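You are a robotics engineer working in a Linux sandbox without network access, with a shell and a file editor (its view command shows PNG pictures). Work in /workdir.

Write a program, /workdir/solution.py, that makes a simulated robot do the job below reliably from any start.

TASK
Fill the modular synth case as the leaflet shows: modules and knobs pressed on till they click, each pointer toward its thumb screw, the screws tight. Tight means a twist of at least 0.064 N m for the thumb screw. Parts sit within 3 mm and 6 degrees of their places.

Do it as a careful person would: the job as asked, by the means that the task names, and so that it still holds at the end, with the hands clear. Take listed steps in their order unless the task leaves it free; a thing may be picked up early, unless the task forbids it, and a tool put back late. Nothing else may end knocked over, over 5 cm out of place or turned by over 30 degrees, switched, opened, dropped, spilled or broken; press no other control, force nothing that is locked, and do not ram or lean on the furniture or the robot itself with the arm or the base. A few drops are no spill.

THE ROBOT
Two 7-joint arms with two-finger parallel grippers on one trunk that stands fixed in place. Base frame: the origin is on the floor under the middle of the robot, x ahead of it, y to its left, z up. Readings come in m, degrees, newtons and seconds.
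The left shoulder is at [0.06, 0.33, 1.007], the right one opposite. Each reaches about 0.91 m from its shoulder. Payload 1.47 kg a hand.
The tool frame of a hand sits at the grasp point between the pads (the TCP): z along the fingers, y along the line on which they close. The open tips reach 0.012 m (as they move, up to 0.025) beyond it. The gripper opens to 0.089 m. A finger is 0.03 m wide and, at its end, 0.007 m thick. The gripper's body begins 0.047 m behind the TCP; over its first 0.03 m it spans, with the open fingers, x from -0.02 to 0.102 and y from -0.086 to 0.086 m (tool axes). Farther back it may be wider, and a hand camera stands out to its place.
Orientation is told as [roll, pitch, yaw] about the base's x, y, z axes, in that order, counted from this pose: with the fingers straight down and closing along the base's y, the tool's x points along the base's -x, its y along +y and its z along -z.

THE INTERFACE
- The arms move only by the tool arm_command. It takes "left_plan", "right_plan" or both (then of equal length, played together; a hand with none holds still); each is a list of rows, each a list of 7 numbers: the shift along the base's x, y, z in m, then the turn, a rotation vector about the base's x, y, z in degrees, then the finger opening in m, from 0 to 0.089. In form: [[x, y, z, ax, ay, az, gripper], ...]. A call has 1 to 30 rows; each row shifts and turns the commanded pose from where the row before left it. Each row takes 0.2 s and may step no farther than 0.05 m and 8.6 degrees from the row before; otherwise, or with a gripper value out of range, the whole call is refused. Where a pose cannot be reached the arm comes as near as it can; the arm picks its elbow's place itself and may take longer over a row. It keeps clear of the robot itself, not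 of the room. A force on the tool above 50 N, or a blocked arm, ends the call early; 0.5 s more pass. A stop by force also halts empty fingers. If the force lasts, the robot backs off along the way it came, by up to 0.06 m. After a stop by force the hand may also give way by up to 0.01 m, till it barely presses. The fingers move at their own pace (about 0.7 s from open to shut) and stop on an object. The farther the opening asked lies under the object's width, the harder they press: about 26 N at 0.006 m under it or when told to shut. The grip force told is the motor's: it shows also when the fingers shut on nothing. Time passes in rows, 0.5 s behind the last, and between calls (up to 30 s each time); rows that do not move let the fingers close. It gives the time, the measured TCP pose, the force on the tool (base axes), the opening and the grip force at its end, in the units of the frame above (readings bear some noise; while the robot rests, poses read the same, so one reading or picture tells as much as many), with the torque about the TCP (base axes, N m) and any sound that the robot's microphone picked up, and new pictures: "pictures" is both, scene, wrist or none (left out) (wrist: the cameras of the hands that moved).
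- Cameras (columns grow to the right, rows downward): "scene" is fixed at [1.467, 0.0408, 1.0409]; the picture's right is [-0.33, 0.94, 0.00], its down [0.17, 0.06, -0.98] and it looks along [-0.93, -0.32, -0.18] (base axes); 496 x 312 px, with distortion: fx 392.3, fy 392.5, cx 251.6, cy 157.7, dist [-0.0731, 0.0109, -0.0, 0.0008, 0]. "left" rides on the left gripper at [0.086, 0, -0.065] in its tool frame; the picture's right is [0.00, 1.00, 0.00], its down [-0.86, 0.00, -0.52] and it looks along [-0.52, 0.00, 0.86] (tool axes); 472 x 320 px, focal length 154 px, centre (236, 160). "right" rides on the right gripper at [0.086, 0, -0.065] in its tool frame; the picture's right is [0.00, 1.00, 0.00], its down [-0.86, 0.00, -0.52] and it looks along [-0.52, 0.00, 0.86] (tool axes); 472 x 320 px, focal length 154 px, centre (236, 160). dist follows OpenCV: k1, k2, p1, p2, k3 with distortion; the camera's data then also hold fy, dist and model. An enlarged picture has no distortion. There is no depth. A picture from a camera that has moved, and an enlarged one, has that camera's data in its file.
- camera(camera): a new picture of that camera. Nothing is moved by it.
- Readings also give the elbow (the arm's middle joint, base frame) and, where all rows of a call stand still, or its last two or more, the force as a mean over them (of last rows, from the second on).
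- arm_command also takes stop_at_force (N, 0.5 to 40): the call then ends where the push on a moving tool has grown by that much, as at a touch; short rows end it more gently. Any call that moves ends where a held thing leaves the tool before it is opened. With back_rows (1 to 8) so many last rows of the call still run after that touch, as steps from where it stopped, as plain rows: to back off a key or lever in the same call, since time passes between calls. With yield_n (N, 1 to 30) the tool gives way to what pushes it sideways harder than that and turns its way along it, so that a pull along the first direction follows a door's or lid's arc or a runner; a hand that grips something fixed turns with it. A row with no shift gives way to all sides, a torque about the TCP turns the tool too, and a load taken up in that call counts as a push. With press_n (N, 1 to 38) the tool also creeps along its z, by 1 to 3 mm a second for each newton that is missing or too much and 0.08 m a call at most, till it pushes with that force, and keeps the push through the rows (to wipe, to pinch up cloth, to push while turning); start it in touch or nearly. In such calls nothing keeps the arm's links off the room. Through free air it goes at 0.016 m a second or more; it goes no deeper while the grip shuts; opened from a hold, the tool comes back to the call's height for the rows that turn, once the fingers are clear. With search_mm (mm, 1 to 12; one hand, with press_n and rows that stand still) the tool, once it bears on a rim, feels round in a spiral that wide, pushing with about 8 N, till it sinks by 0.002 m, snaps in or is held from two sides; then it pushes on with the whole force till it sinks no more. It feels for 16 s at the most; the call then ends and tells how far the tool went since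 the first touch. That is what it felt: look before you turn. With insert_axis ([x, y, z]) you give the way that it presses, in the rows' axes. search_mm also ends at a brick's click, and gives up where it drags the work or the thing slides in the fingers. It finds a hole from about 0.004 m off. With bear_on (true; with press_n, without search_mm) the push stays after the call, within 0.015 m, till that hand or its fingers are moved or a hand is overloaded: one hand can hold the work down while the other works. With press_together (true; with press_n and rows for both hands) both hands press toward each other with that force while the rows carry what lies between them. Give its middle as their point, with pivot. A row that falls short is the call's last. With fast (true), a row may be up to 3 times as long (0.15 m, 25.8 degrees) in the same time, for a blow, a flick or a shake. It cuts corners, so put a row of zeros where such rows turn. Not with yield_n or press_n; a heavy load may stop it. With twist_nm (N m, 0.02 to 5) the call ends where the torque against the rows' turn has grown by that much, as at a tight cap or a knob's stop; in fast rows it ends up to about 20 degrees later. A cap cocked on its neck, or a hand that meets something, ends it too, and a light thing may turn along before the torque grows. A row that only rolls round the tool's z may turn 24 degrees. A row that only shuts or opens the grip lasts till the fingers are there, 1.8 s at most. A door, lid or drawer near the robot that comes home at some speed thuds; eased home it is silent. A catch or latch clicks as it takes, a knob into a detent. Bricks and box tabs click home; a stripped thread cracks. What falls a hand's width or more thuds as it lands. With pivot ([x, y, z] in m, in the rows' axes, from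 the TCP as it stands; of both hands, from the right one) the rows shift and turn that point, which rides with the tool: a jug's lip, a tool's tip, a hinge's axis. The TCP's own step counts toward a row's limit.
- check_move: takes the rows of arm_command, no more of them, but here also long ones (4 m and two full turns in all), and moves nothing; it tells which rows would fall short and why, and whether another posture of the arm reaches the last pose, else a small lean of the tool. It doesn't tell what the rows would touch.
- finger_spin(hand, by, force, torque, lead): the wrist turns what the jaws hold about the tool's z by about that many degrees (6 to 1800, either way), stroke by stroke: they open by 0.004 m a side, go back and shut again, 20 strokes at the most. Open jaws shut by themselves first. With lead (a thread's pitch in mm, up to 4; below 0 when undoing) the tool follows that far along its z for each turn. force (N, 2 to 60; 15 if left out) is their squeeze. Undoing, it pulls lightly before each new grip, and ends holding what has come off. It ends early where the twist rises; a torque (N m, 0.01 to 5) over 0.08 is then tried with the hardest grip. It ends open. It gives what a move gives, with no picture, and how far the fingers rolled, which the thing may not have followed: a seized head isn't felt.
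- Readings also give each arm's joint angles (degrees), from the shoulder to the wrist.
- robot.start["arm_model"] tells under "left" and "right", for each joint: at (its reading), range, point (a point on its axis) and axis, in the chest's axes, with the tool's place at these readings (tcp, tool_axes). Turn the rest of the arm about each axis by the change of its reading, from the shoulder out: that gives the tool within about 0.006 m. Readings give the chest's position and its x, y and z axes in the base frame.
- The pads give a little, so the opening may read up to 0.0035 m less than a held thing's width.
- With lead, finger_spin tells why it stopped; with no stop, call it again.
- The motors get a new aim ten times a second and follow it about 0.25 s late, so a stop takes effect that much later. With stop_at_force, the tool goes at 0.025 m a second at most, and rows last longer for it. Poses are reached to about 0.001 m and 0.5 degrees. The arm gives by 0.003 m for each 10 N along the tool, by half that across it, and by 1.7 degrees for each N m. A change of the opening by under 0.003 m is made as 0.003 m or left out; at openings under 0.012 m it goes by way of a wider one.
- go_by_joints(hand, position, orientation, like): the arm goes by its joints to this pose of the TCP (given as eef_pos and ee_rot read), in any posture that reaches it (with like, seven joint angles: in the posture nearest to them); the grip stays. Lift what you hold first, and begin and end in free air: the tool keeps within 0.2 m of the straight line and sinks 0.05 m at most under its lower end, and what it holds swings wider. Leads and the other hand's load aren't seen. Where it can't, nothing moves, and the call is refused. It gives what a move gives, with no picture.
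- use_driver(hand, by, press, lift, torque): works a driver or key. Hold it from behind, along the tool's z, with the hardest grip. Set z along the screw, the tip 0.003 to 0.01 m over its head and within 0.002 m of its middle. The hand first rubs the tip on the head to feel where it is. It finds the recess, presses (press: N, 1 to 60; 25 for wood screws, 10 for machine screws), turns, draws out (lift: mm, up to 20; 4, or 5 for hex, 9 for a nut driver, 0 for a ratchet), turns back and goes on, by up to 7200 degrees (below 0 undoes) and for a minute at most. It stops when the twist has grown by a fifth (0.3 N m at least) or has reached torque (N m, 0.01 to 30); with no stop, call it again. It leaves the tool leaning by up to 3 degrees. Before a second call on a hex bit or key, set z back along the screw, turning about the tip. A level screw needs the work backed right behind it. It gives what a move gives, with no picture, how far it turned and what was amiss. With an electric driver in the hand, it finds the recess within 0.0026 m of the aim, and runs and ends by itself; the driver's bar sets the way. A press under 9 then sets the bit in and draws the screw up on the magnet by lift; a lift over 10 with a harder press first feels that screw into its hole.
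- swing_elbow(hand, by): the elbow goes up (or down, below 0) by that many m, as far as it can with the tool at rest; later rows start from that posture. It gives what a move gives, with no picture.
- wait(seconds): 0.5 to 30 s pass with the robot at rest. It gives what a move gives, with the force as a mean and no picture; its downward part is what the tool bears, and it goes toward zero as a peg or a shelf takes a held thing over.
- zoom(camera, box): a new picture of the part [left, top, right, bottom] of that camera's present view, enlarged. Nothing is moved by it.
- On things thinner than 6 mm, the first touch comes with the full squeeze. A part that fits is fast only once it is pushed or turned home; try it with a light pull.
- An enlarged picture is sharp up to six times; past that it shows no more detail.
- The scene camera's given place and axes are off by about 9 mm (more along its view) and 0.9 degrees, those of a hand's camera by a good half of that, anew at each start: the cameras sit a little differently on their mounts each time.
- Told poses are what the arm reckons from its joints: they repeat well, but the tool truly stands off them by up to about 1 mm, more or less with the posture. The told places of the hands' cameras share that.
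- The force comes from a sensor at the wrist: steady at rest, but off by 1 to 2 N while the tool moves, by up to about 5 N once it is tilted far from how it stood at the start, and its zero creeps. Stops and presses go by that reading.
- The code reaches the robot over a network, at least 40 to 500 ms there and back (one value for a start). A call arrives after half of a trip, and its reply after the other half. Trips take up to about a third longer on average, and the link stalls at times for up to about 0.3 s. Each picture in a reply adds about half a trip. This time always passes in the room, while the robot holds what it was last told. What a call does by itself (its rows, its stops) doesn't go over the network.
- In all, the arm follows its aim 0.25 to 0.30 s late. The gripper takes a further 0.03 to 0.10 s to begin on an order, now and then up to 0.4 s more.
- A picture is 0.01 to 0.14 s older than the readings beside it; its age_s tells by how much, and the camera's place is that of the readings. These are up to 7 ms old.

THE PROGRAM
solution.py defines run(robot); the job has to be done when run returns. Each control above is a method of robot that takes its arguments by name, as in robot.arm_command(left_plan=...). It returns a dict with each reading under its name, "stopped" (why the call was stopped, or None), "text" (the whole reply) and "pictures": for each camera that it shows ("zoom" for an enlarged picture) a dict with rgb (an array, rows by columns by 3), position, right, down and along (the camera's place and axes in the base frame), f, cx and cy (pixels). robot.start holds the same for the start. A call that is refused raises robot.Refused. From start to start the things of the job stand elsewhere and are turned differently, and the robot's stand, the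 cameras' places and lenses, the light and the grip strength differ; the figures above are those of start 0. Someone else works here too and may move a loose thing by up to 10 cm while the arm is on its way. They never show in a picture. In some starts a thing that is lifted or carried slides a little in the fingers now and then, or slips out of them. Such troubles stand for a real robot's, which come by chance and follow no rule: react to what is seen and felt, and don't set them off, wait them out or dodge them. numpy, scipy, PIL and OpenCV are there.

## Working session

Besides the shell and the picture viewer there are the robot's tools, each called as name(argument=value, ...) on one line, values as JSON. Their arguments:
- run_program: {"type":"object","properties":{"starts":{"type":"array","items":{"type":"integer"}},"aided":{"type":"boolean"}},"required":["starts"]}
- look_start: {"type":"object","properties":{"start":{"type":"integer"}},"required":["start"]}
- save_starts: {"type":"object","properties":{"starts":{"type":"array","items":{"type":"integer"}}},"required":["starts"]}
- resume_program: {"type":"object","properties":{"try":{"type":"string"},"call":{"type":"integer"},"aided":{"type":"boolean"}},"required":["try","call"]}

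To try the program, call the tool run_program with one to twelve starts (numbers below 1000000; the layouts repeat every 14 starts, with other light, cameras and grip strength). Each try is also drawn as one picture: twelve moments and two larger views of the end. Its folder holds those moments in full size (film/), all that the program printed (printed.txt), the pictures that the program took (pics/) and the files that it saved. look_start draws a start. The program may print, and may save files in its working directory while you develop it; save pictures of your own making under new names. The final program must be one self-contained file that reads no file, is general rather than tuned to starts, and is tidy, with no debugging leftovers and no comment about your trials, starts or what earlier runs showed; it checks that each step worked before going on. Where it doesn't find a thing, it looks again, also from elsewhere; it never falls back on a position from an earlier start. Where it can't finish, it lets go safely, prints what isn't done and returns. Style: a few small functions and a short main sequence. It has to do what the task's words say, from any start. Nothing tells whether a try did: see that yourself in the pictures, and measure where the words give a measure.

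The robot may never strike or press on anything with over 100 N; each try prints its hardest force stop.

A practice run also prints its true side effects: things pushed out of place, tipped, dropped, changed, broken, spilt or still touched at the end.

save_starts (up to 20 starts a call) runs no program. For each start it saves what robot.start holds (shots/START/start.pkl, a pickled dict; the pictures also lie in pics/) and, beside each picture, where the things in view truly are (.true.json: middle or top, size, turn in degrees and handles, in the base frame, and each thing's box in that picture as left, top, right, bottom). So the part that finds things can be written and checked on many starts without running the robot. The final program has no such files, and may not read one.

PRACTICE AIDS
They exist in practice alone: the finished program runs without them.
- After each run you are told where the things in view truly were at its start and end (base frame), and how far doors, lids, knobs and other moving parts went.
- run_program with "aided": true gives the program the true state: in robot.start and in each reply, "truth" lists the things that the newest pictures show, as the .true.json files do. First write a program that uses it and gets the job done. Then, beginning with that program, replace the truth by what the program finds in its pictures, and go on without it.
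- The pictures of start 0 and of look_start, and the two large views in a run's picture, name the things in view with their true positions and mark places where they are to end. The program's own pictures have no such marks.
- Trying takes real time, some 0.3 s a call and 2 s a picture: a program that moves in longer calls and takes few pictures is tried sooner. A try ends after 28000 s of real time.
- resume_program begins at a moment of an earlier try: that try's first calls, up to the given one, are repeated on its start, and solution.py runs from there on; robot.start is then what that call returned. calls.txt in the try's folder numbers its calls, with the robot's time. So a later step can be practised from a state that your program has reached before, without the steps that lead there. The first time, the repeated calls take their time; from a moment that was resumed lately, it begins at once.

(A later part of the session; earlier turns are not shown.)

```bash
cd /workdir && wc -l src/*.py && cat src/00_head.py src/10_shapes.py src/20_vision.py
```

```text
   65 src/00_head.py
  171 src/10_shapes.py
  106 src/20_vision.py
  113 src/25_chart.py
   61 src/30_arm.py
  169 src/35_hand.py
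  158 src/40_plan.py
  235 src/45_look.py
  249 src/50_skills.py
   87 src/60_main.py
 1414 total
"""Fills the modular synth case with the right arm. Lengths are in mm, angles in degrees."""
from contextlib import suppress
from functools import cache
from itertools import islice, product

import cv2
import numpy as np
from numpy.linalg import inv, norm
from scipy.ndimage import gaussian_filter1d, maximum_filter1d
from scipy.spatial import ConvexHull
from scipy.spatial.transform import Rotation


class Trouble(Exception):
    """A step did not work."""


# ---------------------------------------------------------------- poses

X, Y, Z = np.eye(3)
DOWN = np.diag([1., -1, -1, 1])


def pose(point=(0, 0, 0), axes=np.eye(3)):
    T = np.eye(4)
    T[:3, :3], T[:3, 3] = axes, point
    return T


def shift(x=0, y=0, z=0):
    return pose((x, y, z))


def twist(v):
    return pose(v[:3], Rotation.from_rotvec(v[3:], degrees=True).as_matrix())


def turn(axis, angle):
    return twist(np.r_[0, 0, 0, axis * angle])


def put(T, points):
    return np.asarray(points) @ T[:3, :3].T + T[:3, 3]


def gap(A, B):
    """The shift and the turn that lead from pose A to pose B, in the base's axes."""
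    spin = Rotation.from_matrix(B[..., :3, :3] @ np.swapaxes(A[..., :3, :3], -1, -2))
    return np.concatenate([B[..., :3, 3] - A[..., :3, 3], spin.as_rotvec(degrees=True)], -1)


def near(A, B, distance, angle):
    d = gap(A, B)
    return norm(d[:3]) < distance and norm(d[3:]) < angle


def heading(v):
    return np.degrees(np.arctan2(v[1], v[0]))


def lean(azimuth, tilt, roll=0):
    """Tool axes with the fingers tilted from straight down toward the azimuth."""
    return turn(Z, azimuth) @ turn(Y, -tilt) @ turn(Z, roll) @ DOWN


# ---------------------------------------------------------------- shapes

def block(x, y, z, bevel=0):
    """Corners of a box; a single number is a half size about zero."""
    spans = np.array([(-s, s) if np.isscalar(s) else s for s in (x, y, z)], float)
    corners = np.array(list(product(*spans)))
    inward = np.sign(spans.mean(1) - corners) * bevel
    return np.vstack([corners + inward * (1 - axis) for axis in np.eye(3)])


def circle(x, y, z, radius, n=24):
    a = np.arange(n) * 2 * np.pi / n
    return np.c_[x + radius * np.cos(a), y + radius * np.sin(a), np.full(n, z)]


def lathe(*profile, y=0):
    return np.vstack([circle(0, y, z, radius, 24 if radius > 4 else 12) for radius, z in profile])


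def line(a, b, step=3, faces=(Z, -Z)):
    """Edge samples: place, direction and the normals of the two faces that meet there."""
    a, b = np.array(a, float), np.array(b, float)
    n = max(1, round(norm(b - a) / step))
    places = a + (np.arange(n)[:, None] + .5) / n * (b - a)
    return np.stack([places, *(np.tile(v, (n, 1)) for v in ((b - a) / norm(b - a), *faces))], 1)


def loop(points, step=3):
    return np.vstack([line(a, b, step) for a, b in zip(points, np.roll(points, 1, 0))])


class Shape:
    """Convex solids (colour, corners), with the edges of the sharp ones and with the marks that are printed on them."""

    def __init__(self, sharp, blunt=(), marks=(), step=3, most=99):
        self.colours, hulls = zip(*((colour, ConvexHull(corners)) for colour, corners in (*sharp, *blunt)))
        self.planes = [np.unique(h.equations.round(6), axis=0) for h in hulls]
        self.frames = np.array([pose((h.max_bound + h.min_bound) / 2) for h in hulls])
        self.halves = np.array([(h.max_bound - h.min_bound) / 2 for h in hulls])
        self.corners = np.vstack([h.points[h.vertices] for h in hulls])
        self.middle = (self.corners.max(0) + self.corners.min(0)) / 2
        self.radius = norm(self.corners - self.middle, axis=1).max()
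        edges = [np.zeros((0, 4, 3)), *marks]
        for hull in hulls[:len(sharp)]:
            normals = hull.equations[:, :3]
            for (i, k), j in np.ndenumerate(hull.neighbors):
                if i < j and normals[i] @ normals[j] < .9999:
                    a, b = hull.points[np.delete(hull.simplices[i], k)]
                    edges.append(line(a, b, max(step, norm(b - a) / most), normals[[i, j]]))
        self.edges = np.vstack(edges)

    def crossings(self, starts, ends):
        """Where the lines from the starts (0) to the ends (1) enter and leave each solid."""
        spans = []
        for planes in self.planes:
            outside = starts @ planes[:, :3].T + planes[:, 3] + .15
            rate = (ends - starts) @ planes[:, :3].T + 1e-9
            spans.append([np.where(rate < 0, -outside / rate, -np.inf).max(1), np.where(rate > 0, -outside / rate, np.inf).min(1)])
        return np.swapaxes(spans, 0, 1)


def case_shape():
    marks = [loop(circle(x, SCREW_Y, 38, 1.65, 12)) for x in BAYS.values()]
    for s in (1, -1):
        marks += [line((-72, s * y, 38), (72, s * y, 38), 4) for y in (48.6, 66.7)]
        marks += [loop(circle(s * x, -51.3, 40.2, 4.65, 12)) for x in (85, 98.2)]
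        marks += [line((s * 76.4, y - 7, 40), (s * 76.4, y + 7, 40)) for y in (57, -57)]
    cheeks = [('brown', block(x, 69, (0, 44), 1)) for x in ((-119, -107), (107, 119))]
    walls = [('grey', block(107, y, (0, 37.2))) for y in ((-66.7, -48.5), (48.5, 66.7))]
    walls += [('black', block(x, 64.2, (0, 40))) for x in ((-107, -76.4), (76.4, 107))]
    walls += [(None, block((x - 2, x + 2), 48.5, (0, 34))) for x in DIVIDERS] + [(None, block(107, 60, (0, 8)))]
    return Shape(cheeks, walls, marks, 4)


def module_shape(colour, half, shaft):
    sharp = [('grey', block(half - 2.6, 45.5, (.15, 30))), (colour, block(half, 64.25, (30, 31.7))),
             ('black', block(13, (-26, -14), (31, 51.7), .9))]
    marks = [loop(circle(0, SCREW_Y, 31.7, 2.5, 12))]
    marks += [loop(circle(s * half * .44, -51.3, 31.8, 4.65, 12)) for s in (1, -1)]
    return Shape(sharp, [('grey', lathe((3, 32), (3, 46), y=SHAFT_Y))] * shaft, marks, 2, 16)


def knob_shape(colour):
    marks = [line((x, .8, 17.1), (x, 9.2, 17.1), .8) for x in (-.95, .95)] + [loop(circle(0, 0, 17, 9.2)), loop(circle(0, 0, 0, 3.2))]
    return Shape([(colour, lathe((9.8, 0), (9.8, 16), (9.2, 17)))], [('grey', block(1, (0, 9.2), (16, 17.2)))], marks, 2)


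def finger_shape(x, y, z, radius):
    """A flat piece of a finger, its end at z with rounded corners."""
    rim = np.vstack([circle(s * (x - radius), z - radius, 0, radius, 16) for s in (1, -1)])[:, :2]
    return np.array([(u, v, w) for (u, w), v in product([*rim, (x, z - 38), (-x, z - 38)], y)])


def finger_tip(opening):
    """How far the finger tips reach beyond the TCP."""
    return np.sqrt(55 ** 2 - (opening / 2 - 9) ** 2) - 29.7


@cache
def hand_shape(opening):
    y, z = opening / 2, finger_tip(opening)
    sharp, blunt = [], [block(26, 52, (-80, -46)), block(38, 52, (-150, -80)), block((-60, -30), 18, (-119, -80))]
    for side in ((1, 1, 1), (1, -1, 1)):
        sharp += [side * finger_shape(half, (y + a, y + b), z - back, r) for half, a, b, back, r in FINGER]
        blunt += [side * block(15, (y + 2, y + 20), (z - 66, z - 38)), side * block(8, (y + 15, y + 43), (z - 88, z - 46))]
    return Shape([('black', s) for s in sharp], [('black', s) for s in blunt], (), 1)


FINGER = [(14.6, 0, 1.5, 1, 3), (16, 1.5, 6.9, 0, 4), (8.5, 6.9, 12.9, 7.5, 7)]
WIDEST, GAPE, SPIN_REACH = 88, 9, 712
POSTURE_LIMITS = (-90, -40, -25, 30, -125, -35, -180), (90, 180, 25, 180, 125, 180, 180)
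MIDDLE_POSTURE = np.array([25, 10, 0, 100, 0, 70])
SCREW_Y, SHAFT_Y, DIVIDERS = 56, 18, (-15.24, 25.4)
BAYS = {'oscillator': -45.72, 'noise': 5.08, 'filter': 50.8}
KNOBS = {'blue knob': 'oscillator', 'red knob': 'filter'}
SCREWS = ('screw 1', 'screw 2', 'screw 3')
LOOSE = ('case', *BAYS, 'block', *KNOBS, *SCREWS)
SEATS = {**{name: ('case', shift(x, 0, 8)) for name, x in BAYS.items()},
         **{name: (module, shift(0, SCREW_Y, 31.7)) for name, module in zip(SCREWS, BAYS)},
         **{name: (module, shift(0, SHAFT_Y, 34.5)) for name, module in KNOBS.items()}}
SCREW = [('grey', lathe((7.3, 0), (7.9, .7), (7.9, 12.3), (7.3, 13))), ('steel', lathe((.9, -8), (1.9, -6.6), (1.9, 0)))]
SHAPES = {
    'leaflet': Shape([('grey', block(210, (0, 320), (-3, 0)))], [(None, block(208, (2, 318), (-150, -2)))], (), 8),
    'case': case_shape(),
    'oscillator': module_shape('blue', 30.3, True),
    'noise': module_shape('green', 20.15, False),
    'filter': module_shape('red', 25.2, True),
    'block': Shape([('brown', block(54, 18, (0, 16)))], (), [loop(circle(x, 0, 16, 2.6, 12)) for x in (-36, 0, 36)]),
    **{name: knob_shape(name.split()[0]) for name in KNOBS},
    **dict.fromkeys(SCREWS, Shape(SCREW, (), [loop(circle(0, 0, z, 7.25), .5) for z in (-.1, 13)], 1)),
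    'fence': Shape([], [(None, block((-2000, 0), (0, 320), (-150, 0)))]),
    'wall': Shape([], [(None, block(2000, (193, 700), 2000))]),
    'table': Shape([], [(None, block(2000, 2000, (-500, -3)))]),
}
WRIST = Shape([], [(None, block(*spans)) for spans in (((70, 110), 22, (-100, -60)), ((30, 95), 10, (-150, -90)),
                                                       (44, 44, (-230, -150)), (50, 50, (-295, -230)))])


def separation(frames, halves, things):
    """The least gap between the things (shape, pose) and each set of boxes (frames, half sizes); below zero they overlap."""
    if len(frames) > 200:
        return np.concatenate([separation(part, halves, things) for part in np.array_split(frames, 2)])
    others = inv(np.vstack([T @ shape.frames for shape, T in things]))
    sizes = np.vstack([shape.halves for shape, _ in things])
    middles = np.tensordot(frames[..., 3], others[:, :3], (-1, -1))
    gaps = norm(np.maximum(abs(middles) - sizes, 0), axis=-1) - norm(halves, axis=1)[:, None]
    i, j, k = np.nonzero(gaps < 20)
    R = others[k, :3, :3] @ frames[i, j, :3, :3]
    own = R.transpose(0, 2, 1)
    axes = np.concatenate([0 * own + np.eye(3), own, np.cross(np.eye(3)[:, None], own[:, None]).reshape(-1, 9, 3)], 1)
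    spans = abs(axes @ middles[i, j, k, :, None]) - abs(axes) @ sizes[k, :, None] - abs(axes @ R) @ halves[j, :, None]
    lengths = norm(axes, axis=2)
    gaps[i, j, k] = np.where(lengths > .05, spans[..., 0] / (lengths + 1e-9), -99).max(1)
    return gaps.min((1, 2))


def resting(shape, T):
    """The pose of a shape that is turned so and touches a level top under its middle."""
    return shift(*-put(T, shape.middle)[:2], -put(T, shape.corners)[:, 2].min()) @ T


def rests(name, teetering=False):
    """The ways in which a thing can rest on a level top, the usual one first; also those from which it tips into one of them."""
    if name == 'leaflet':
        return [turn(X, 56)]
    tilts = {**dict.fromkeys(SCREWS, [90, 180] + teetering * [115]), **dict.fromkeys(KNOBS, [0, 90, 180] + teetering * [25, 115]),
             **dict.fromkeys(BAYS, [0, 85, -85])}
    pitches = (name in BAYS) * ([-166 if name == 'noise' else -171] + teetering * [52, -52])
    return [resting(SHAPES[name], T) for T in (*(turn(Y, a) for a in tilts.get(name, [0])), *(turn(X, a) for a in pitches))]


# ---------------------------------------------------------------- fitting shapes to pictures

class View:
    """A picture of the hand's camera, with the camera's pose and the hand that may hide things in it."""

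    def __init__(self, picture, camera, hand):
        self.rgb = picture['rgb'].astype(np.float32)
        self.f, self.centre = picture['f'], np.array([picture['cx'], picture['cy']]) - .5
        self.camera, self.hand = camera, hand

    def pixels(self, points):
        p = put(inv(self.camera), points)
        return p[..., :2] / np.maximum(p[..., 2:], 1) * self.f + self.centre

    def shows(self, pixels):
        return ((pixels > 2) & (pixels < np.array(self.rgb.shape[1::-1]) - 3)).all(-1)

    def unhidden(self):
        """One at the pixels that the hand does not cover, else zero."""
        rows, columns = self.rgb.shape[:2]
        u, v = np.meshgrid(np.arange(4, columns, 8), np.arange(4, rows, 8))
        rays = put(self.camera, np.stack([u - self.centre[0], v - self.centre[1], 0 * u + self.f], -1).reshape(-1, 3))
        free = ~hidden(rays, self.camera[:3, 3], [self.hand]).reshape(u.shape)
        return cv2.resize(cv2.erode(free.astype(np.float32), np.ones((3, 3))), (columns, rows))

    def sample(self, pixels):
        return cv2.remap(self.rgb, pixels.astype(np.float32), None, cv2.INTER_LINEAR, borderMode=cv2.BORDER_REPLICATE)


def hidden(points, eye, things, beyond=0):
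    """Whether the things cut the lines of sight to the points, or their sequels by that many lengths."""
    cut = np.zeros(len(points), bool)
    for shape, T in things:
        enter, leave = shape.crossings(put(inv(T), points), put(inv(T), eye))
        cut |= (np.maximum(enter, -beyond) < np.minimum(leave, 1)).any(0)
    return cut


def outline(shape, T, eye, others=(), beyond=0):
    """The outline and the marks of a shape, as far as they can be seen from the eye."""
    rays = put(inv(T), eye) - shape.edges[:, 0]
    one, other = np.einsum('nfi,ni->fn', shape.edges[:, 2:], rays / norm(rays, axis=1)[:, None])
    edges = shape.edges[(one * other < 0) & ((one != -other) | (abs(one) > .3))]
    return edges[~hidden(put(T, edges[:, 0]), eye, [(shape, T), *others], beyond)]


def find_edges(view, T, edges, reach, dark):
    """Looks across each edge for the picture's own: gives its normal, its place along that, and its strength."""
    at, ahead, out = (view.pixels(put(T, edges[:, 0] + .1 * v)) for v in (0, edges[:, 1], edges[:, 2] + edges[:, 3]))
    along = (ahead - at) / (norm(ahead - at, axis=1)[:, None] + 1e-9)
    across = along[:, ::-1] * (-1, 1)
    across[((out - at) * across).sum(1) < 0] *= -1
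    step = max(.5, reach / 12)
    offsets = np.arange(-16, 17) * step
    spots = at[:, None] + offsets[:, None] * across[:, None]
    profile = np.mean([view.sample(spots + k * max(1, step) * along[:, None]) for k in range(-2, 3)], 0)
    slope = gaussian_filter1d(profile, max(1, .8 / step), axis=1, order=1)
    strength = np.maximum(slope.mean(2), 0) if dark else norm(slope, axis=2)
    peaks = (strength >= np.roll(strength, 1, 1)) & (strength >= np.roll(strength, -1, 1)) & (abs(offsets) <= reach)
    best = np.argmax(peaks * np.sqrt(strength) * np.exp(-(offsets / reach) ** 2), 1).clip(1, 31)
    a, b, c = (strength[np.arange(len(at)), best + k] for k in (-1, 0, 1))
    offset = offsets[best] + step * np.clip(.5 * (a - c) / np.minimum(a - 2 * b + c, -1e-6), -.5, .5)
    return across, (at * across).sum(1) + offset, peaks.any(1) * np.clip(b / 4, 0, 1)


def align(scene, spread, reaches):
    """Finds the unknowns that put the edges of shapes on those in the pictures, and the share of edges that agree.

    scene(x) lists (view, shape, pose, things that may hide it); spread tells how far each unknown may be from zero."""
    x, prior, share = np.zeros(len(spread)), np.diag(np.array(spread, float) ** -2), 0
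    for reach in reaches:
        found = []
        for (view, shape, T, others), *nudged in zip(scene(x), *(scene(x + d) for d in np.eye(len(x)) * .01)):
            eye, fingers = view.camera[:3, 3], shape is view.hand[0]
            edges = outline(shape, T, eye, others, 3 * fingers)
            edges = edges[view.shows(view.pixels(put(T, edges[:, 0])))]
            if len(edges) > 4:
                width = max(2, reach * view.f / norm(put(T, edges[:, 0].mean(0)) - eye))
                across, target, weight = find_edges(view, T, edges, width, fingers)
                places = np.array([(view.pixels(put(P, edges[:, 0])) * across).sum(1) for P in (T, *(n[2] for n in nudged))])
                found.append(((places[1:] - places[0]).T / .01, places[0] - target, weight, np.full(len(edges), width)))
        if not found:
            return x, 0
        J, miss, weight, width = (np.concatenate(v) for v in zip(*found))
        step = np.zeros(len(x))
        for softness in (.6, .6, .3, .3, .3):
            w = weight / (1 + ((miss + J @ step) / (softness * width)) ** 2) ** 2 / (width / 2) ** 2
            step = np.linalg.solve(J.T @ (J * w[:, None]) + prior, -J.T @ (w * miss) - prior @ x)
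        x += step
        share = np.mean(np.minimum(2 * weight, 1) * (abs(miss + J @ step) < width / 2))
    return x, share


def fit(parts, T, views, others, spread, reaches, axes=np.eye(4)):
    """Refines the pose of a thing made of parts (shape, pose on it); spread is told along and about the axes given."""
    frame = pose(put(T, parts[0][0].middle), axes[:3, :3])
    local = inv(frame) @ T

    def scene(x):
        things = [(shape, frame @ twist(x) @ local @ seat) for shape, seat in parts]
        return [(view, *thing, [view.hand, *things, *others]) for view in views for thing in things]

    x, share = align(scene, spread, reaches)
    return frame @ twist(x) @ local, share
```

```bash
cd /workdir && cat src/25_chart.py src/30_arm.py src/35_hand.py
```

```text
# ---------------------------------------------------------------- searching the table

COLOURS = ('blue', 'red', 'green', 'brown', 'steel', 'grey', 'black')


def colour_shares(shade):
    """How much each pixel looks like each of the colours; shade is the logarithm of its ratio to white."""
    r, g, b = cv2.GaussianBlur(shade, (0, 0), 1).transpose(2, 0, 1)
    dark = -2.5 * (np.maximum(g, np.maximum(r, b)) + .85)
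    plain = 1.5 - 6 * np.hypot(r - g, b - g)
    shares = (3 * (b - r - .42), 3 * (r - g - .35), 4 * (g - np.maximum(r, b)), 3 * np.minimum(g - b - .05, r - g + .1),
              plain, np.minimum(plain, 1 - dark), np.maximum(dark, np.minimum(plain, dark + 1)))
    return np.clip(np.stack(shares, -1), 0, 1)


def level_grid(middle, size, cell):
    """Points that cover a level rectangle."""
    x, y = np.meshgrid(*(np.arange(-half, half, cell) for half in size), indexing='ij')
    return np.stack([x, y, 0 * x], -1) + middle


def rough_height(views, grid):
    """The height under the grid at which the fine patterns of all views lie on each other best."""
    def agreement(depth):
        patterns = []
        for view in views:
            pixels = view.pixels(grid - depth * Z)
            shade = np.log(view.sample(pixels).mean(2) + 10)
            fine = cv2.GaussianBlur(shade, (0, 0), .7) - cv2.GaussianBlur(shade, (0, 0), 1)
            patterns.append(np.tanh(300 * fine) * view.shows(pixels))
        return np.mean(np.sum(patterns, 0) ** 2 - np.sum(np.square(patterns), 0))

    return grid[0, 0, 2] - max(np.arange(120, 450, 8), key=agreement)


def top_view(shape, T, cell):
    """What a resting thing shows from above: some samples of its edges, and some spots of each of its colours."""
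    random = np.random.default_rng(0)
    edges = shape.edges @ T[:3, :3].T + np.outer((1, 0, 0, 0), T[:3, 3])
    edges = edges[((edges[:, 2, 2] > .02) != (edges[:, 3, 2] > .02)) & (abs(edges[:, 1, 2]) < .9) & (edges[:, 0, 2] < 64)]
    edges = random.permutation(edges[~hidden(edges[:, 0], 1e5 * Z, [(shape, T)])])[:80]
    corners = put(T, shape.corners)
    floor = random.uniform(corners.min(0), corners.max(0), (900, 3)) * (1, 1, 0)
    enter, leave = shape.crossings(put(inv(T), floor), put(inv(T), floor + Z))
    tops = np.where(enter < leave, leave, -1)
    points, colours = floor + tops.max(0)[:, None] * Z, np.array(shape.colours)[tops.argmax(0)]
    spots = {colour: points[(colours == colour) & (abs(points[:, 2] - 32) < 32)] for colour in COLOURS}
    least = 900 * 6 * cell ** 2 / np.ptp(corners[:, :2], axis=0).prod()
    return edges, {colour: points[:24] for colour, points in spots.items() if len(points) > least}


class Chart:
    """What some views show of edges and colours, laid out on level planes over a grid on the table."""

    def __init__(self, views, grid, white):
        self.grid, self.cell = grid, norm(grid[0, 1] - grid[0, 0])
        self.planes = np.zeros((17, len(COLOURS) + 2, *grid.shape[:2]), np.float32)
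        seen = np.zeros_like(self.planes[:, :1])
        for view in views:
            shade = np.log((view.rgb + 8) / (white + 8))
            pictures = cv2.GaussianBlur(shade, (0, 0), .8), colour_shares(shade), view.unhidden()
            for layer in range(17):
                pixels = view.pixels(grid + 4 * layer * Z).astype(np.float32)
                shade, colours, shown = (cv2.remap(picture, pixels, None, cv2.INTER_LINEAR) for picture in pictures)
                dx, dy = (cv2.Sobel(shade, -1, k, 1 - k) for k in (0, 1))
                edge = np.stack([dx * dx - dy * dy, 2 * dx * dy, dx * dx + dy * dy]).sum(-1)
                shown = cv2.erode(shown, np.ones((3, 3)))
                self.planes[layer] += shown * np.vstack([colours.transpose(2, 0, 1), edge[:2] / (edge[2] + .3)])
                seen[layer] += shown
        self.planes /= seen + .1

    def match(self, shape, rest):
        """For each cell, the best agreement of a thing that rests there, and its yaw."""
        edges, spots = top_view(shape, rest, self.cell)
        size, pad = self.grid.shape[:2], int((shape.radius + 50) / self.cell)
        planes = np.pad(self.planes, ((0, 0), (0, 0), (pad, pad), (pad, pad)))

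        def mean(points, channel, weights=1):
            total = np.zeros(size, np.float32)
            cells = np.rint(points / (self.cell, self.cell, 4) + (pad, pad, 0)).astype(int)
            for (i, j, layer), weight in zip(cells, np.broadcast_to(weights, len(cells)) / len(cells)):
                cv2.scaleAdd(planes[layer, channel, i:i + size[0], j:j + size[1]], weight, total, total)
            return total

        best, yaws = np.zeros(size), np.zeros(size)
        for yaw in np.linspace(0, 360, 2 * int(min(shape.radius, 140) / 2 + 8), endpoint=False):
            spin, double = turn(Z, yaw), np.radians(2 * (heading(edges[:, 1].T) + yaw))
            score = -mean(put(spin, edges[:, 0]), -2, np.cos(double)) - mean(put(spin, edges[:, 0]), -1, np.sin(double))
            for colour, points in spots.items():
                share = mean(put(spin, points), COLOURS.index(colour))
                if shape.radius < 30 and colour == shape.colours[0]:
                    share -= mean(put(spin, circle(*put(rest, shape.middle), shape.radius + 3, 16)), COLOURS.index(colour))
                score *= np.maximum(share + .05, 0) ** (1 / len(spots))
            yaws[score > best] = yaw
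            best = np.maximum(best, score)
        return best, yaws

    def candidates(self, shape, ways, free, apart):
        """The scores and poses at which a thing matches in the free cells, some way apart, the best first."""
        scores, yaws = np.swapaxes([self.match(shape, rest) for rest in ways], 0, 1)
        scores *= free
        while scores.max() > .05:
            k, *cell = np.unravel_index(scores.argmax(), scores.shape)
            place = self.grid[(*cell,)]
            yield scores.max(), shift(*place) @ turn(Z, yaws[(k, *cell)]) @ ways[k]
            scores[:, norm(self.grid - place, axis=2) < apart] = 0


def white_of(views):
    sample = np.vstack([view.rgb[::4, ::4].reshape(-1, 3) for view in views])
    return np.median(sample[sample.min(1) >= np.percentile(sample.min(1), 98)], 0)


# ---------------------------------------------------------------- the arm

class Linkage:
    """Forward and inverse kinematics of the right arm, for many postures at once."""

    def __init__(self, start):
        model = start['arm_model']['right']
        chest = pose(np.multiply(start['chest position'], 1000), np.transpose(start['chest axes']))
        self.at = np.array(model['at'])
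        self.points = put(chest, np.multiply(model['point'], 1000))
        self.axes = np.array(model['axis']) @ chest[:3, :3].T
        self.axes /= norm(self.axes, axis=1)[:, None]
        self.tool = chest @ pose(np.multiply(model['tcp'], 1000), np.transpose(model['tool_axes']))
        self.low, self.high = np.clip((np.array(model['range']) + (8, -8)).T, *POSTURE_LIMITS)
        self.shoulder = self.points[0]

    def forward(self, q):
        """The tool's poses, and the joints' places and axes."""
        T, points, axes = np.tile(np.eye(4), (len(q), 1, 1)), [], []
        for point, axis, angle in zip(self.points, self.axes, (q - self.at).T):
            points.append(T[:, :3, :3] @ point + T[:, :3, 3])
            axes.append(T[:, :3, :3] @ axis)
            T[:, :3, :3] = T[:, :3, :3] @ Rotation.from_rotvec(angle[:, None] * axis, degrees=True).as_matrix()
            T[:, :3, 3] = points[-1] - T[:, :3, :3] @ point
        return T @ self.tool, np.stack(points, 1), np.stack(axes, 1)

    def solve(self, goals, q=None):
        """Postures for the tool poses, near q or else with the elbow up, and whether they reach them."""
        rounds = 30 if q is None else 12
        q = self.guess(goals) if q is None else np.array(np.broadcast_to(q, (len(goals), 7)))
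        for left in range(rounds, -1, -1):
            T, points, axes = self.forward(q)
            error = gap(T, goals) * (1, 1, 1, 4, 4, 4)
            if not left:
                return q, norm(error, axis=1) < .5
            J = np.concatenate([np.cross(axes, T[:, None, :3, 3] - points) * np.pi / 180, 4 * axes], 2)
            push = (J @ error[..., None])[..., 0]
            J[((q <= self.low) & (push < 0)) | ((q >= self.high) & (push > 0))] = 0
            relax = -q * (0, 0, .15, 0, .03, 0, 0) * (left > 12)
            rest = error[..., None] - J.transpose(0, 2, 1) @ relax[..., None]
            step = relax + (J @ np.linalg.solve(J.transpose(0, 2, 1) @ J + .03 * np.eye(6), rest))[..., 0]
            q = np.clip(q + step / np.maximum(1, abs(step).max(1, keepdims=True) / 15), self.low, self.high)

    def guess(self, goals):
        """Rough postures, from the place of the wrist."""
        wrist = goals[:, :3, 3] - 247 * goals[:, :3, 2] - self.shoulder
        azimuth, distance = heading(wrist.T), norm(wrist, axis=1)
        bend = 2 * np.degrees(np.arccos(np.clip((distance + 76 * goals[:, 2, 2]) / 649, .3, .98)))
        q = np.zeros((len(goals), 7))
        q[:, 0], q[:, 3] = azimuth, bend + 23
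        q[:, 1] = 80 - np.degrees(np.arcsin(wrist[:, 2] / distance)) - .55 * bend
        q[:, 5] = 180 - q[:, 1] - q[:, 3]
        T, _, axes = self.forward(q)
        forearm, hinge = axes[:, 4], axes[:, 5]
        side, ahead = ((goals[:, :3, 2] * v).sum(1) for v in (hinge, np.cross(hinge, forearm)))
        sign = np.where((ahead < -abs(side) - .05) & (ahead > -.6), -1, 1)
        q[:, 4] = np.degrees(np.arctan2(sign * side, sign * ahead + .2))
        q[:, 5] = sign * np.degrees(np.arccos(np.clip((goals[:, :3, 2] * forearm).sum(1), -1, 1)))
        T, _, axes = self.forward(q)
        q[:, 6] = (gap(T, goals)[:, 3:] * axes[:, 6]).sum(1)
        return np.clip(q, self.low, self.high)


class Arm:
    """The right arm: its readings, its plain moves, its camera and what it knows of the things around it."""

    def __init__(self, robot):
        self.robot, self.linkage, self.sounds = robot, Linkage(robot.start), ''
        self.read(robot.start)
        self.lens = lens = robot.start['pictures']['right']
        axes = Rotation.from_matrix(np.transpose([lens['right'], lens['down'], lens['along']])).as_matrix()
        self.mount = inv(self.tool) @ pose(np.multiply(lens['position'], 1000), axes)
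        self.asked, self.failures = WIDEST, 0
        self.places, self.bases, self.fast = {}, {}, set()
        self.held = self.grasp = self.origin = self.white = self.grid = self.bench = None

    def read(self, reply):
        axes = Rotation.from_euler('xyz', reply['right_ee_rot'], degrees=True).as_matrix() * (-1, 1, -1)
        self.tool = pose(np.multiply(reply['right_eef_pos'], 1000), axes)
        self.opening = reply['right_gripper_width'] * 1000
        self.joints = np.array(reply['right_joint angles'])
        self.sounds += str(reply.get('heard') or '')
        return reply

    def do(self, control, **arguments):
        try:
            return self.read(getattr(self.robot, control)(**arguments))
        except self.robot.Refused as refusal:
            raise Trouble(f'{control} was refused: {refusal}')

    def follow(self, *path, pace=45, rest=0, **options):
        """Goes straight from pose to pose, and gives the last reply."""
        rows = []
        for A, B in zip((self.tool, *path), path):
            d = gap(A, B)
            n = int(max(norm(d[:3]) / pace, norm(d[3:]) / min(8, pace))) + 1
            rows += [[*d[:3] / n / 1000, *d[3:] / n, self.asked / 1000]] * n
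        rows += [[0] * 6 + [self.asked / 1000]] * rest
        for i in range(0, len(rows), 30):
            reply = self.do('arm_command', right_plan=np.array(rows[i:i + 30]).tolist(), **options)
            if reply['stopped']:
                break
        return reply

    def grip(self, opening):
        self.asked = opening
        self.follow(rest=1)

    def view(self, point, radius):
        """A picture that is enlarged to a ball round the point."""
        p = put(inv(self.tool @ self.mount), point)
        size, f = np.array(self.lens['rgb'].shape[1::-1]), self.lens['f']
        half = size / 2 * np.clip(2 * f * radius * norm(p) / p[2] ** 2 / size[1], 1 / 6, 1)
        middle = np.clip(p[:2] / p[2] * f + (self.lens['cx'], self.lens['cy']), half, size - half)
        picture = self.robot.zoom(camera='right', box=[*(middle - half).tolist(), *(middle + half).tolist()])
        return View(picture['pictures']['zoom'], self.tool @ self.mount, (hand_shape(round(self.opening, 1)), self.tool))

    def things(self, *but):
        return [(SHAPES[name], T) for name, T in self.places.items() if name not in (self.held, *but)]

    def riders(self, name):
        """The things that sit on a thing, and those that sit on them."""
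        return [rider for child, base in self.bases.items() if base == name for rider in (child, *self.riders(child))]

    def note(self, name, T):
        """Records the new place of a thing and of its riders."""
        for rider in self.riders(name):
            self.places[rider] = T @ inv(self.places[name]) @ self.places[rider]
        self.places[name] = T

    def outline(self, opening, load):
        """The frames and half sizes of the boxes round the hand and its load, and their corners, in the tool's axes."""
        parts = [(hand_shape(round(opening)), np.eye(4)), (WRIST, np.eye(4)), *([load] if load else [])]
        return [np.vstack(v) for v in zip(*((T @ shape.frames, shape.halves, put(T, shape.corners)) for shape, T in parts))]

    def load(self):
        return self.held and (SHAPES[self.held], inv(self.grasp))

    def cruise(self):
        """A height above the table that is clear of everything on it."""
        tops = [put(self.places[name], SHAPES[name].corners)[:, 2].max() for name in LOOSE if name in self.places and name != self.held]
        return max([0, *tops - self.places['table'][2, 3] - 60]) + 85

    def raised(self, tools, height=None):
        """The tool poses, lifted till the hand and its load are at a height above the table, or pass over everything."""
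        tools = np.array(tools)
        lowest = (tools[:, 2, :3] @ self.outline(self.asked, self.load())[2].T).min(1)
        tools[:, 2, 3] = np.maximum(tools[:, 2, 3], self.places['table'][2, 3] + (height or self.cruise()) - lowest)
        return tools

    def room(self, tools, q, opening, things, load=None):
        """The least gap between the things and the arm, at each tool pose with its posture."""
        frames, halves, _ = self.outline(opening, load)
        reached, joints, axes = self.linkage.forward(q)
        links = np.tile(np.eye(4), (len(q), 4, 1, 1))
        elbow, wrist = joints[:, 3] - 75 * axes[:, 3], joints[:, 5] + tools[:, :3, 3] - reached[:, :3, 3]
        links[..., :3, 3] = np.stack([elbow, (elbow + wrist) / 2, wrist, wrist - 50 * axes[:, 5] - 20 * axes[:, 4]], 1)
        frames = np.concatenate([tools[:, None] @ frames, links], 1)
        return separation(frames, np.vstack([halves, np.full((4, 3), 52)]), things)

    def rate(self, tools, opening, things):
        """The room at each tool pose, far below zero where it or the way down to it is out of reach, and the postures."""
        room = np.full(len(tools), -99.)
        if not len(tools):
            return room, np.zeros((0, 7))
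        high = self.raised(tools)
        high[:, 2, 3] = np.maximum(high[:, 2, 3], tools[:, 2, 3] + 90)
        q, good = self.linkage.solve(tools)
        if good.any():
            above, reached = self.linkage.solve(high[good], q[good])
            gaps = np.minimum(self.room(tools[good], q[good], opening, things), self.room(high[good], above, opening, things))
            room[good] = np.where(reached, gaps, -99)
        return room, q

    def move(self, *path, **options):
        stopped = self.follow(*path, **options)['stopped']
        if stopped:
            raise Trouble(f'a move was {stopped}')

    def settle(self, goal):
        """Goes the last short way to a pose, slowly and exactly."""
        if norm(gap(self.tool, goal)[3:]) > 6 and self.rate(goal[None], self.opening, self.things(*LOOSE))[0] < 0:
            raise Trouble('there is no room to turn the hand')
        for _ in range(3):
            self.move(goal, pace=8, rest=2, stop_at_force=10)
            if near(self.tool, goal, .7, .5):
                return
        if not near(self.tool, goal, 2.5, 1.5):
            raise Trouble('the hand did not get to its place')

    def skimming(self, path, q):
        """The path at the least heights that leave room, so that a load cannot fall far."""
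        levels = np.array([self.raised(shift(z=-999) @ path, height) for height in np.linspace(self.cruise(), 25, 7)])
        roomy = [self.room(level, q, self.opening, self.things(), self.load()) > 15 for level in levels[1:]]
        return levels[-maximum_filter1d(-np.cumprod(roomy, 0).sum(0), 3), range(len(path))]

    def route(self, goal):
        """Tool poses and postures along the short way of the joints to the goal, or round by the middle, high enough to be free."""
        (end,), _ = self.linkage.solve(self.raised([goal]))
        for detour in np.outer((0, .4, .8, 1.2), np.r_[MIDDLE_POSTURE - (self.joints + end)[:6] / 2, 0]):
            steps = max(max(abs(end - self.joints) + 3 * abs(detour)) / 7, norm(gap(self.tool, goal)[:2]) / (18 if self.held else 40))
            t = np.linspace(0, 1, int(steps) + 3)[:, None]
            q = self.joints + t * (end - self.joints) + 4 * t * (1 - t) * detour
            path = self.raised([self.tool, *self.linkage.forward(q[1:-1])[0], goal])
            room = self.room(path, q, self.opening, self.things(), self.load())
            if room.min() > min(12, room[0] - 2, room[-1] - 2):
                return self.skimming(path, q) if self.held else path, q
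        raise Trouble('there is no free way')

    def untwist(self, tool, posture):
        """Sets the posture right where the arm has strayed from it far, or toward the wall, on its way to the tool pose."""
        (posture,), _ = self.linkage.solve(tool[None], posture)
        room, planned = self.room(np.array([tool, tool]), np.array([self.joints, posture]), self.opening, self.things(*LOOSE))
        if abs(self.joints - posture).max() > 20 or room < min(planned - 6, 45):
            angles = Rotation.from_matrix(tool[:3, :3] * (-1, 1, -1)).as_euler('xyz', degrees=True)
            with suppress(Trouble):
                self.do('go_by_joints', hand='right', position=(tool[:3, 3] / 1000).tolist(), orientation=angles.tolist(), like=posture.tolist())

    def travel(self, goal):
        """Rises and goes, leg by leg, till the tool is at or over the goal."""
        path, q = self.route(goal)
        if not near(self.tool, path[0], 3, 1):
            self.move(path[0], pace=20 if self.held else 45)
        for leg in np.array_split(range(1, len(path)), 1 + abs(np.diff(q, axis=0)).max(1).sum() // 22):
            self.move(*path[leg], rest=2)
            self.untwist(path[leg[-1]], q[leg[-1]])
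        if not near(self.tool, path[-1], 5, 3):
            raise Trouble('the hand did not get to its place')
```

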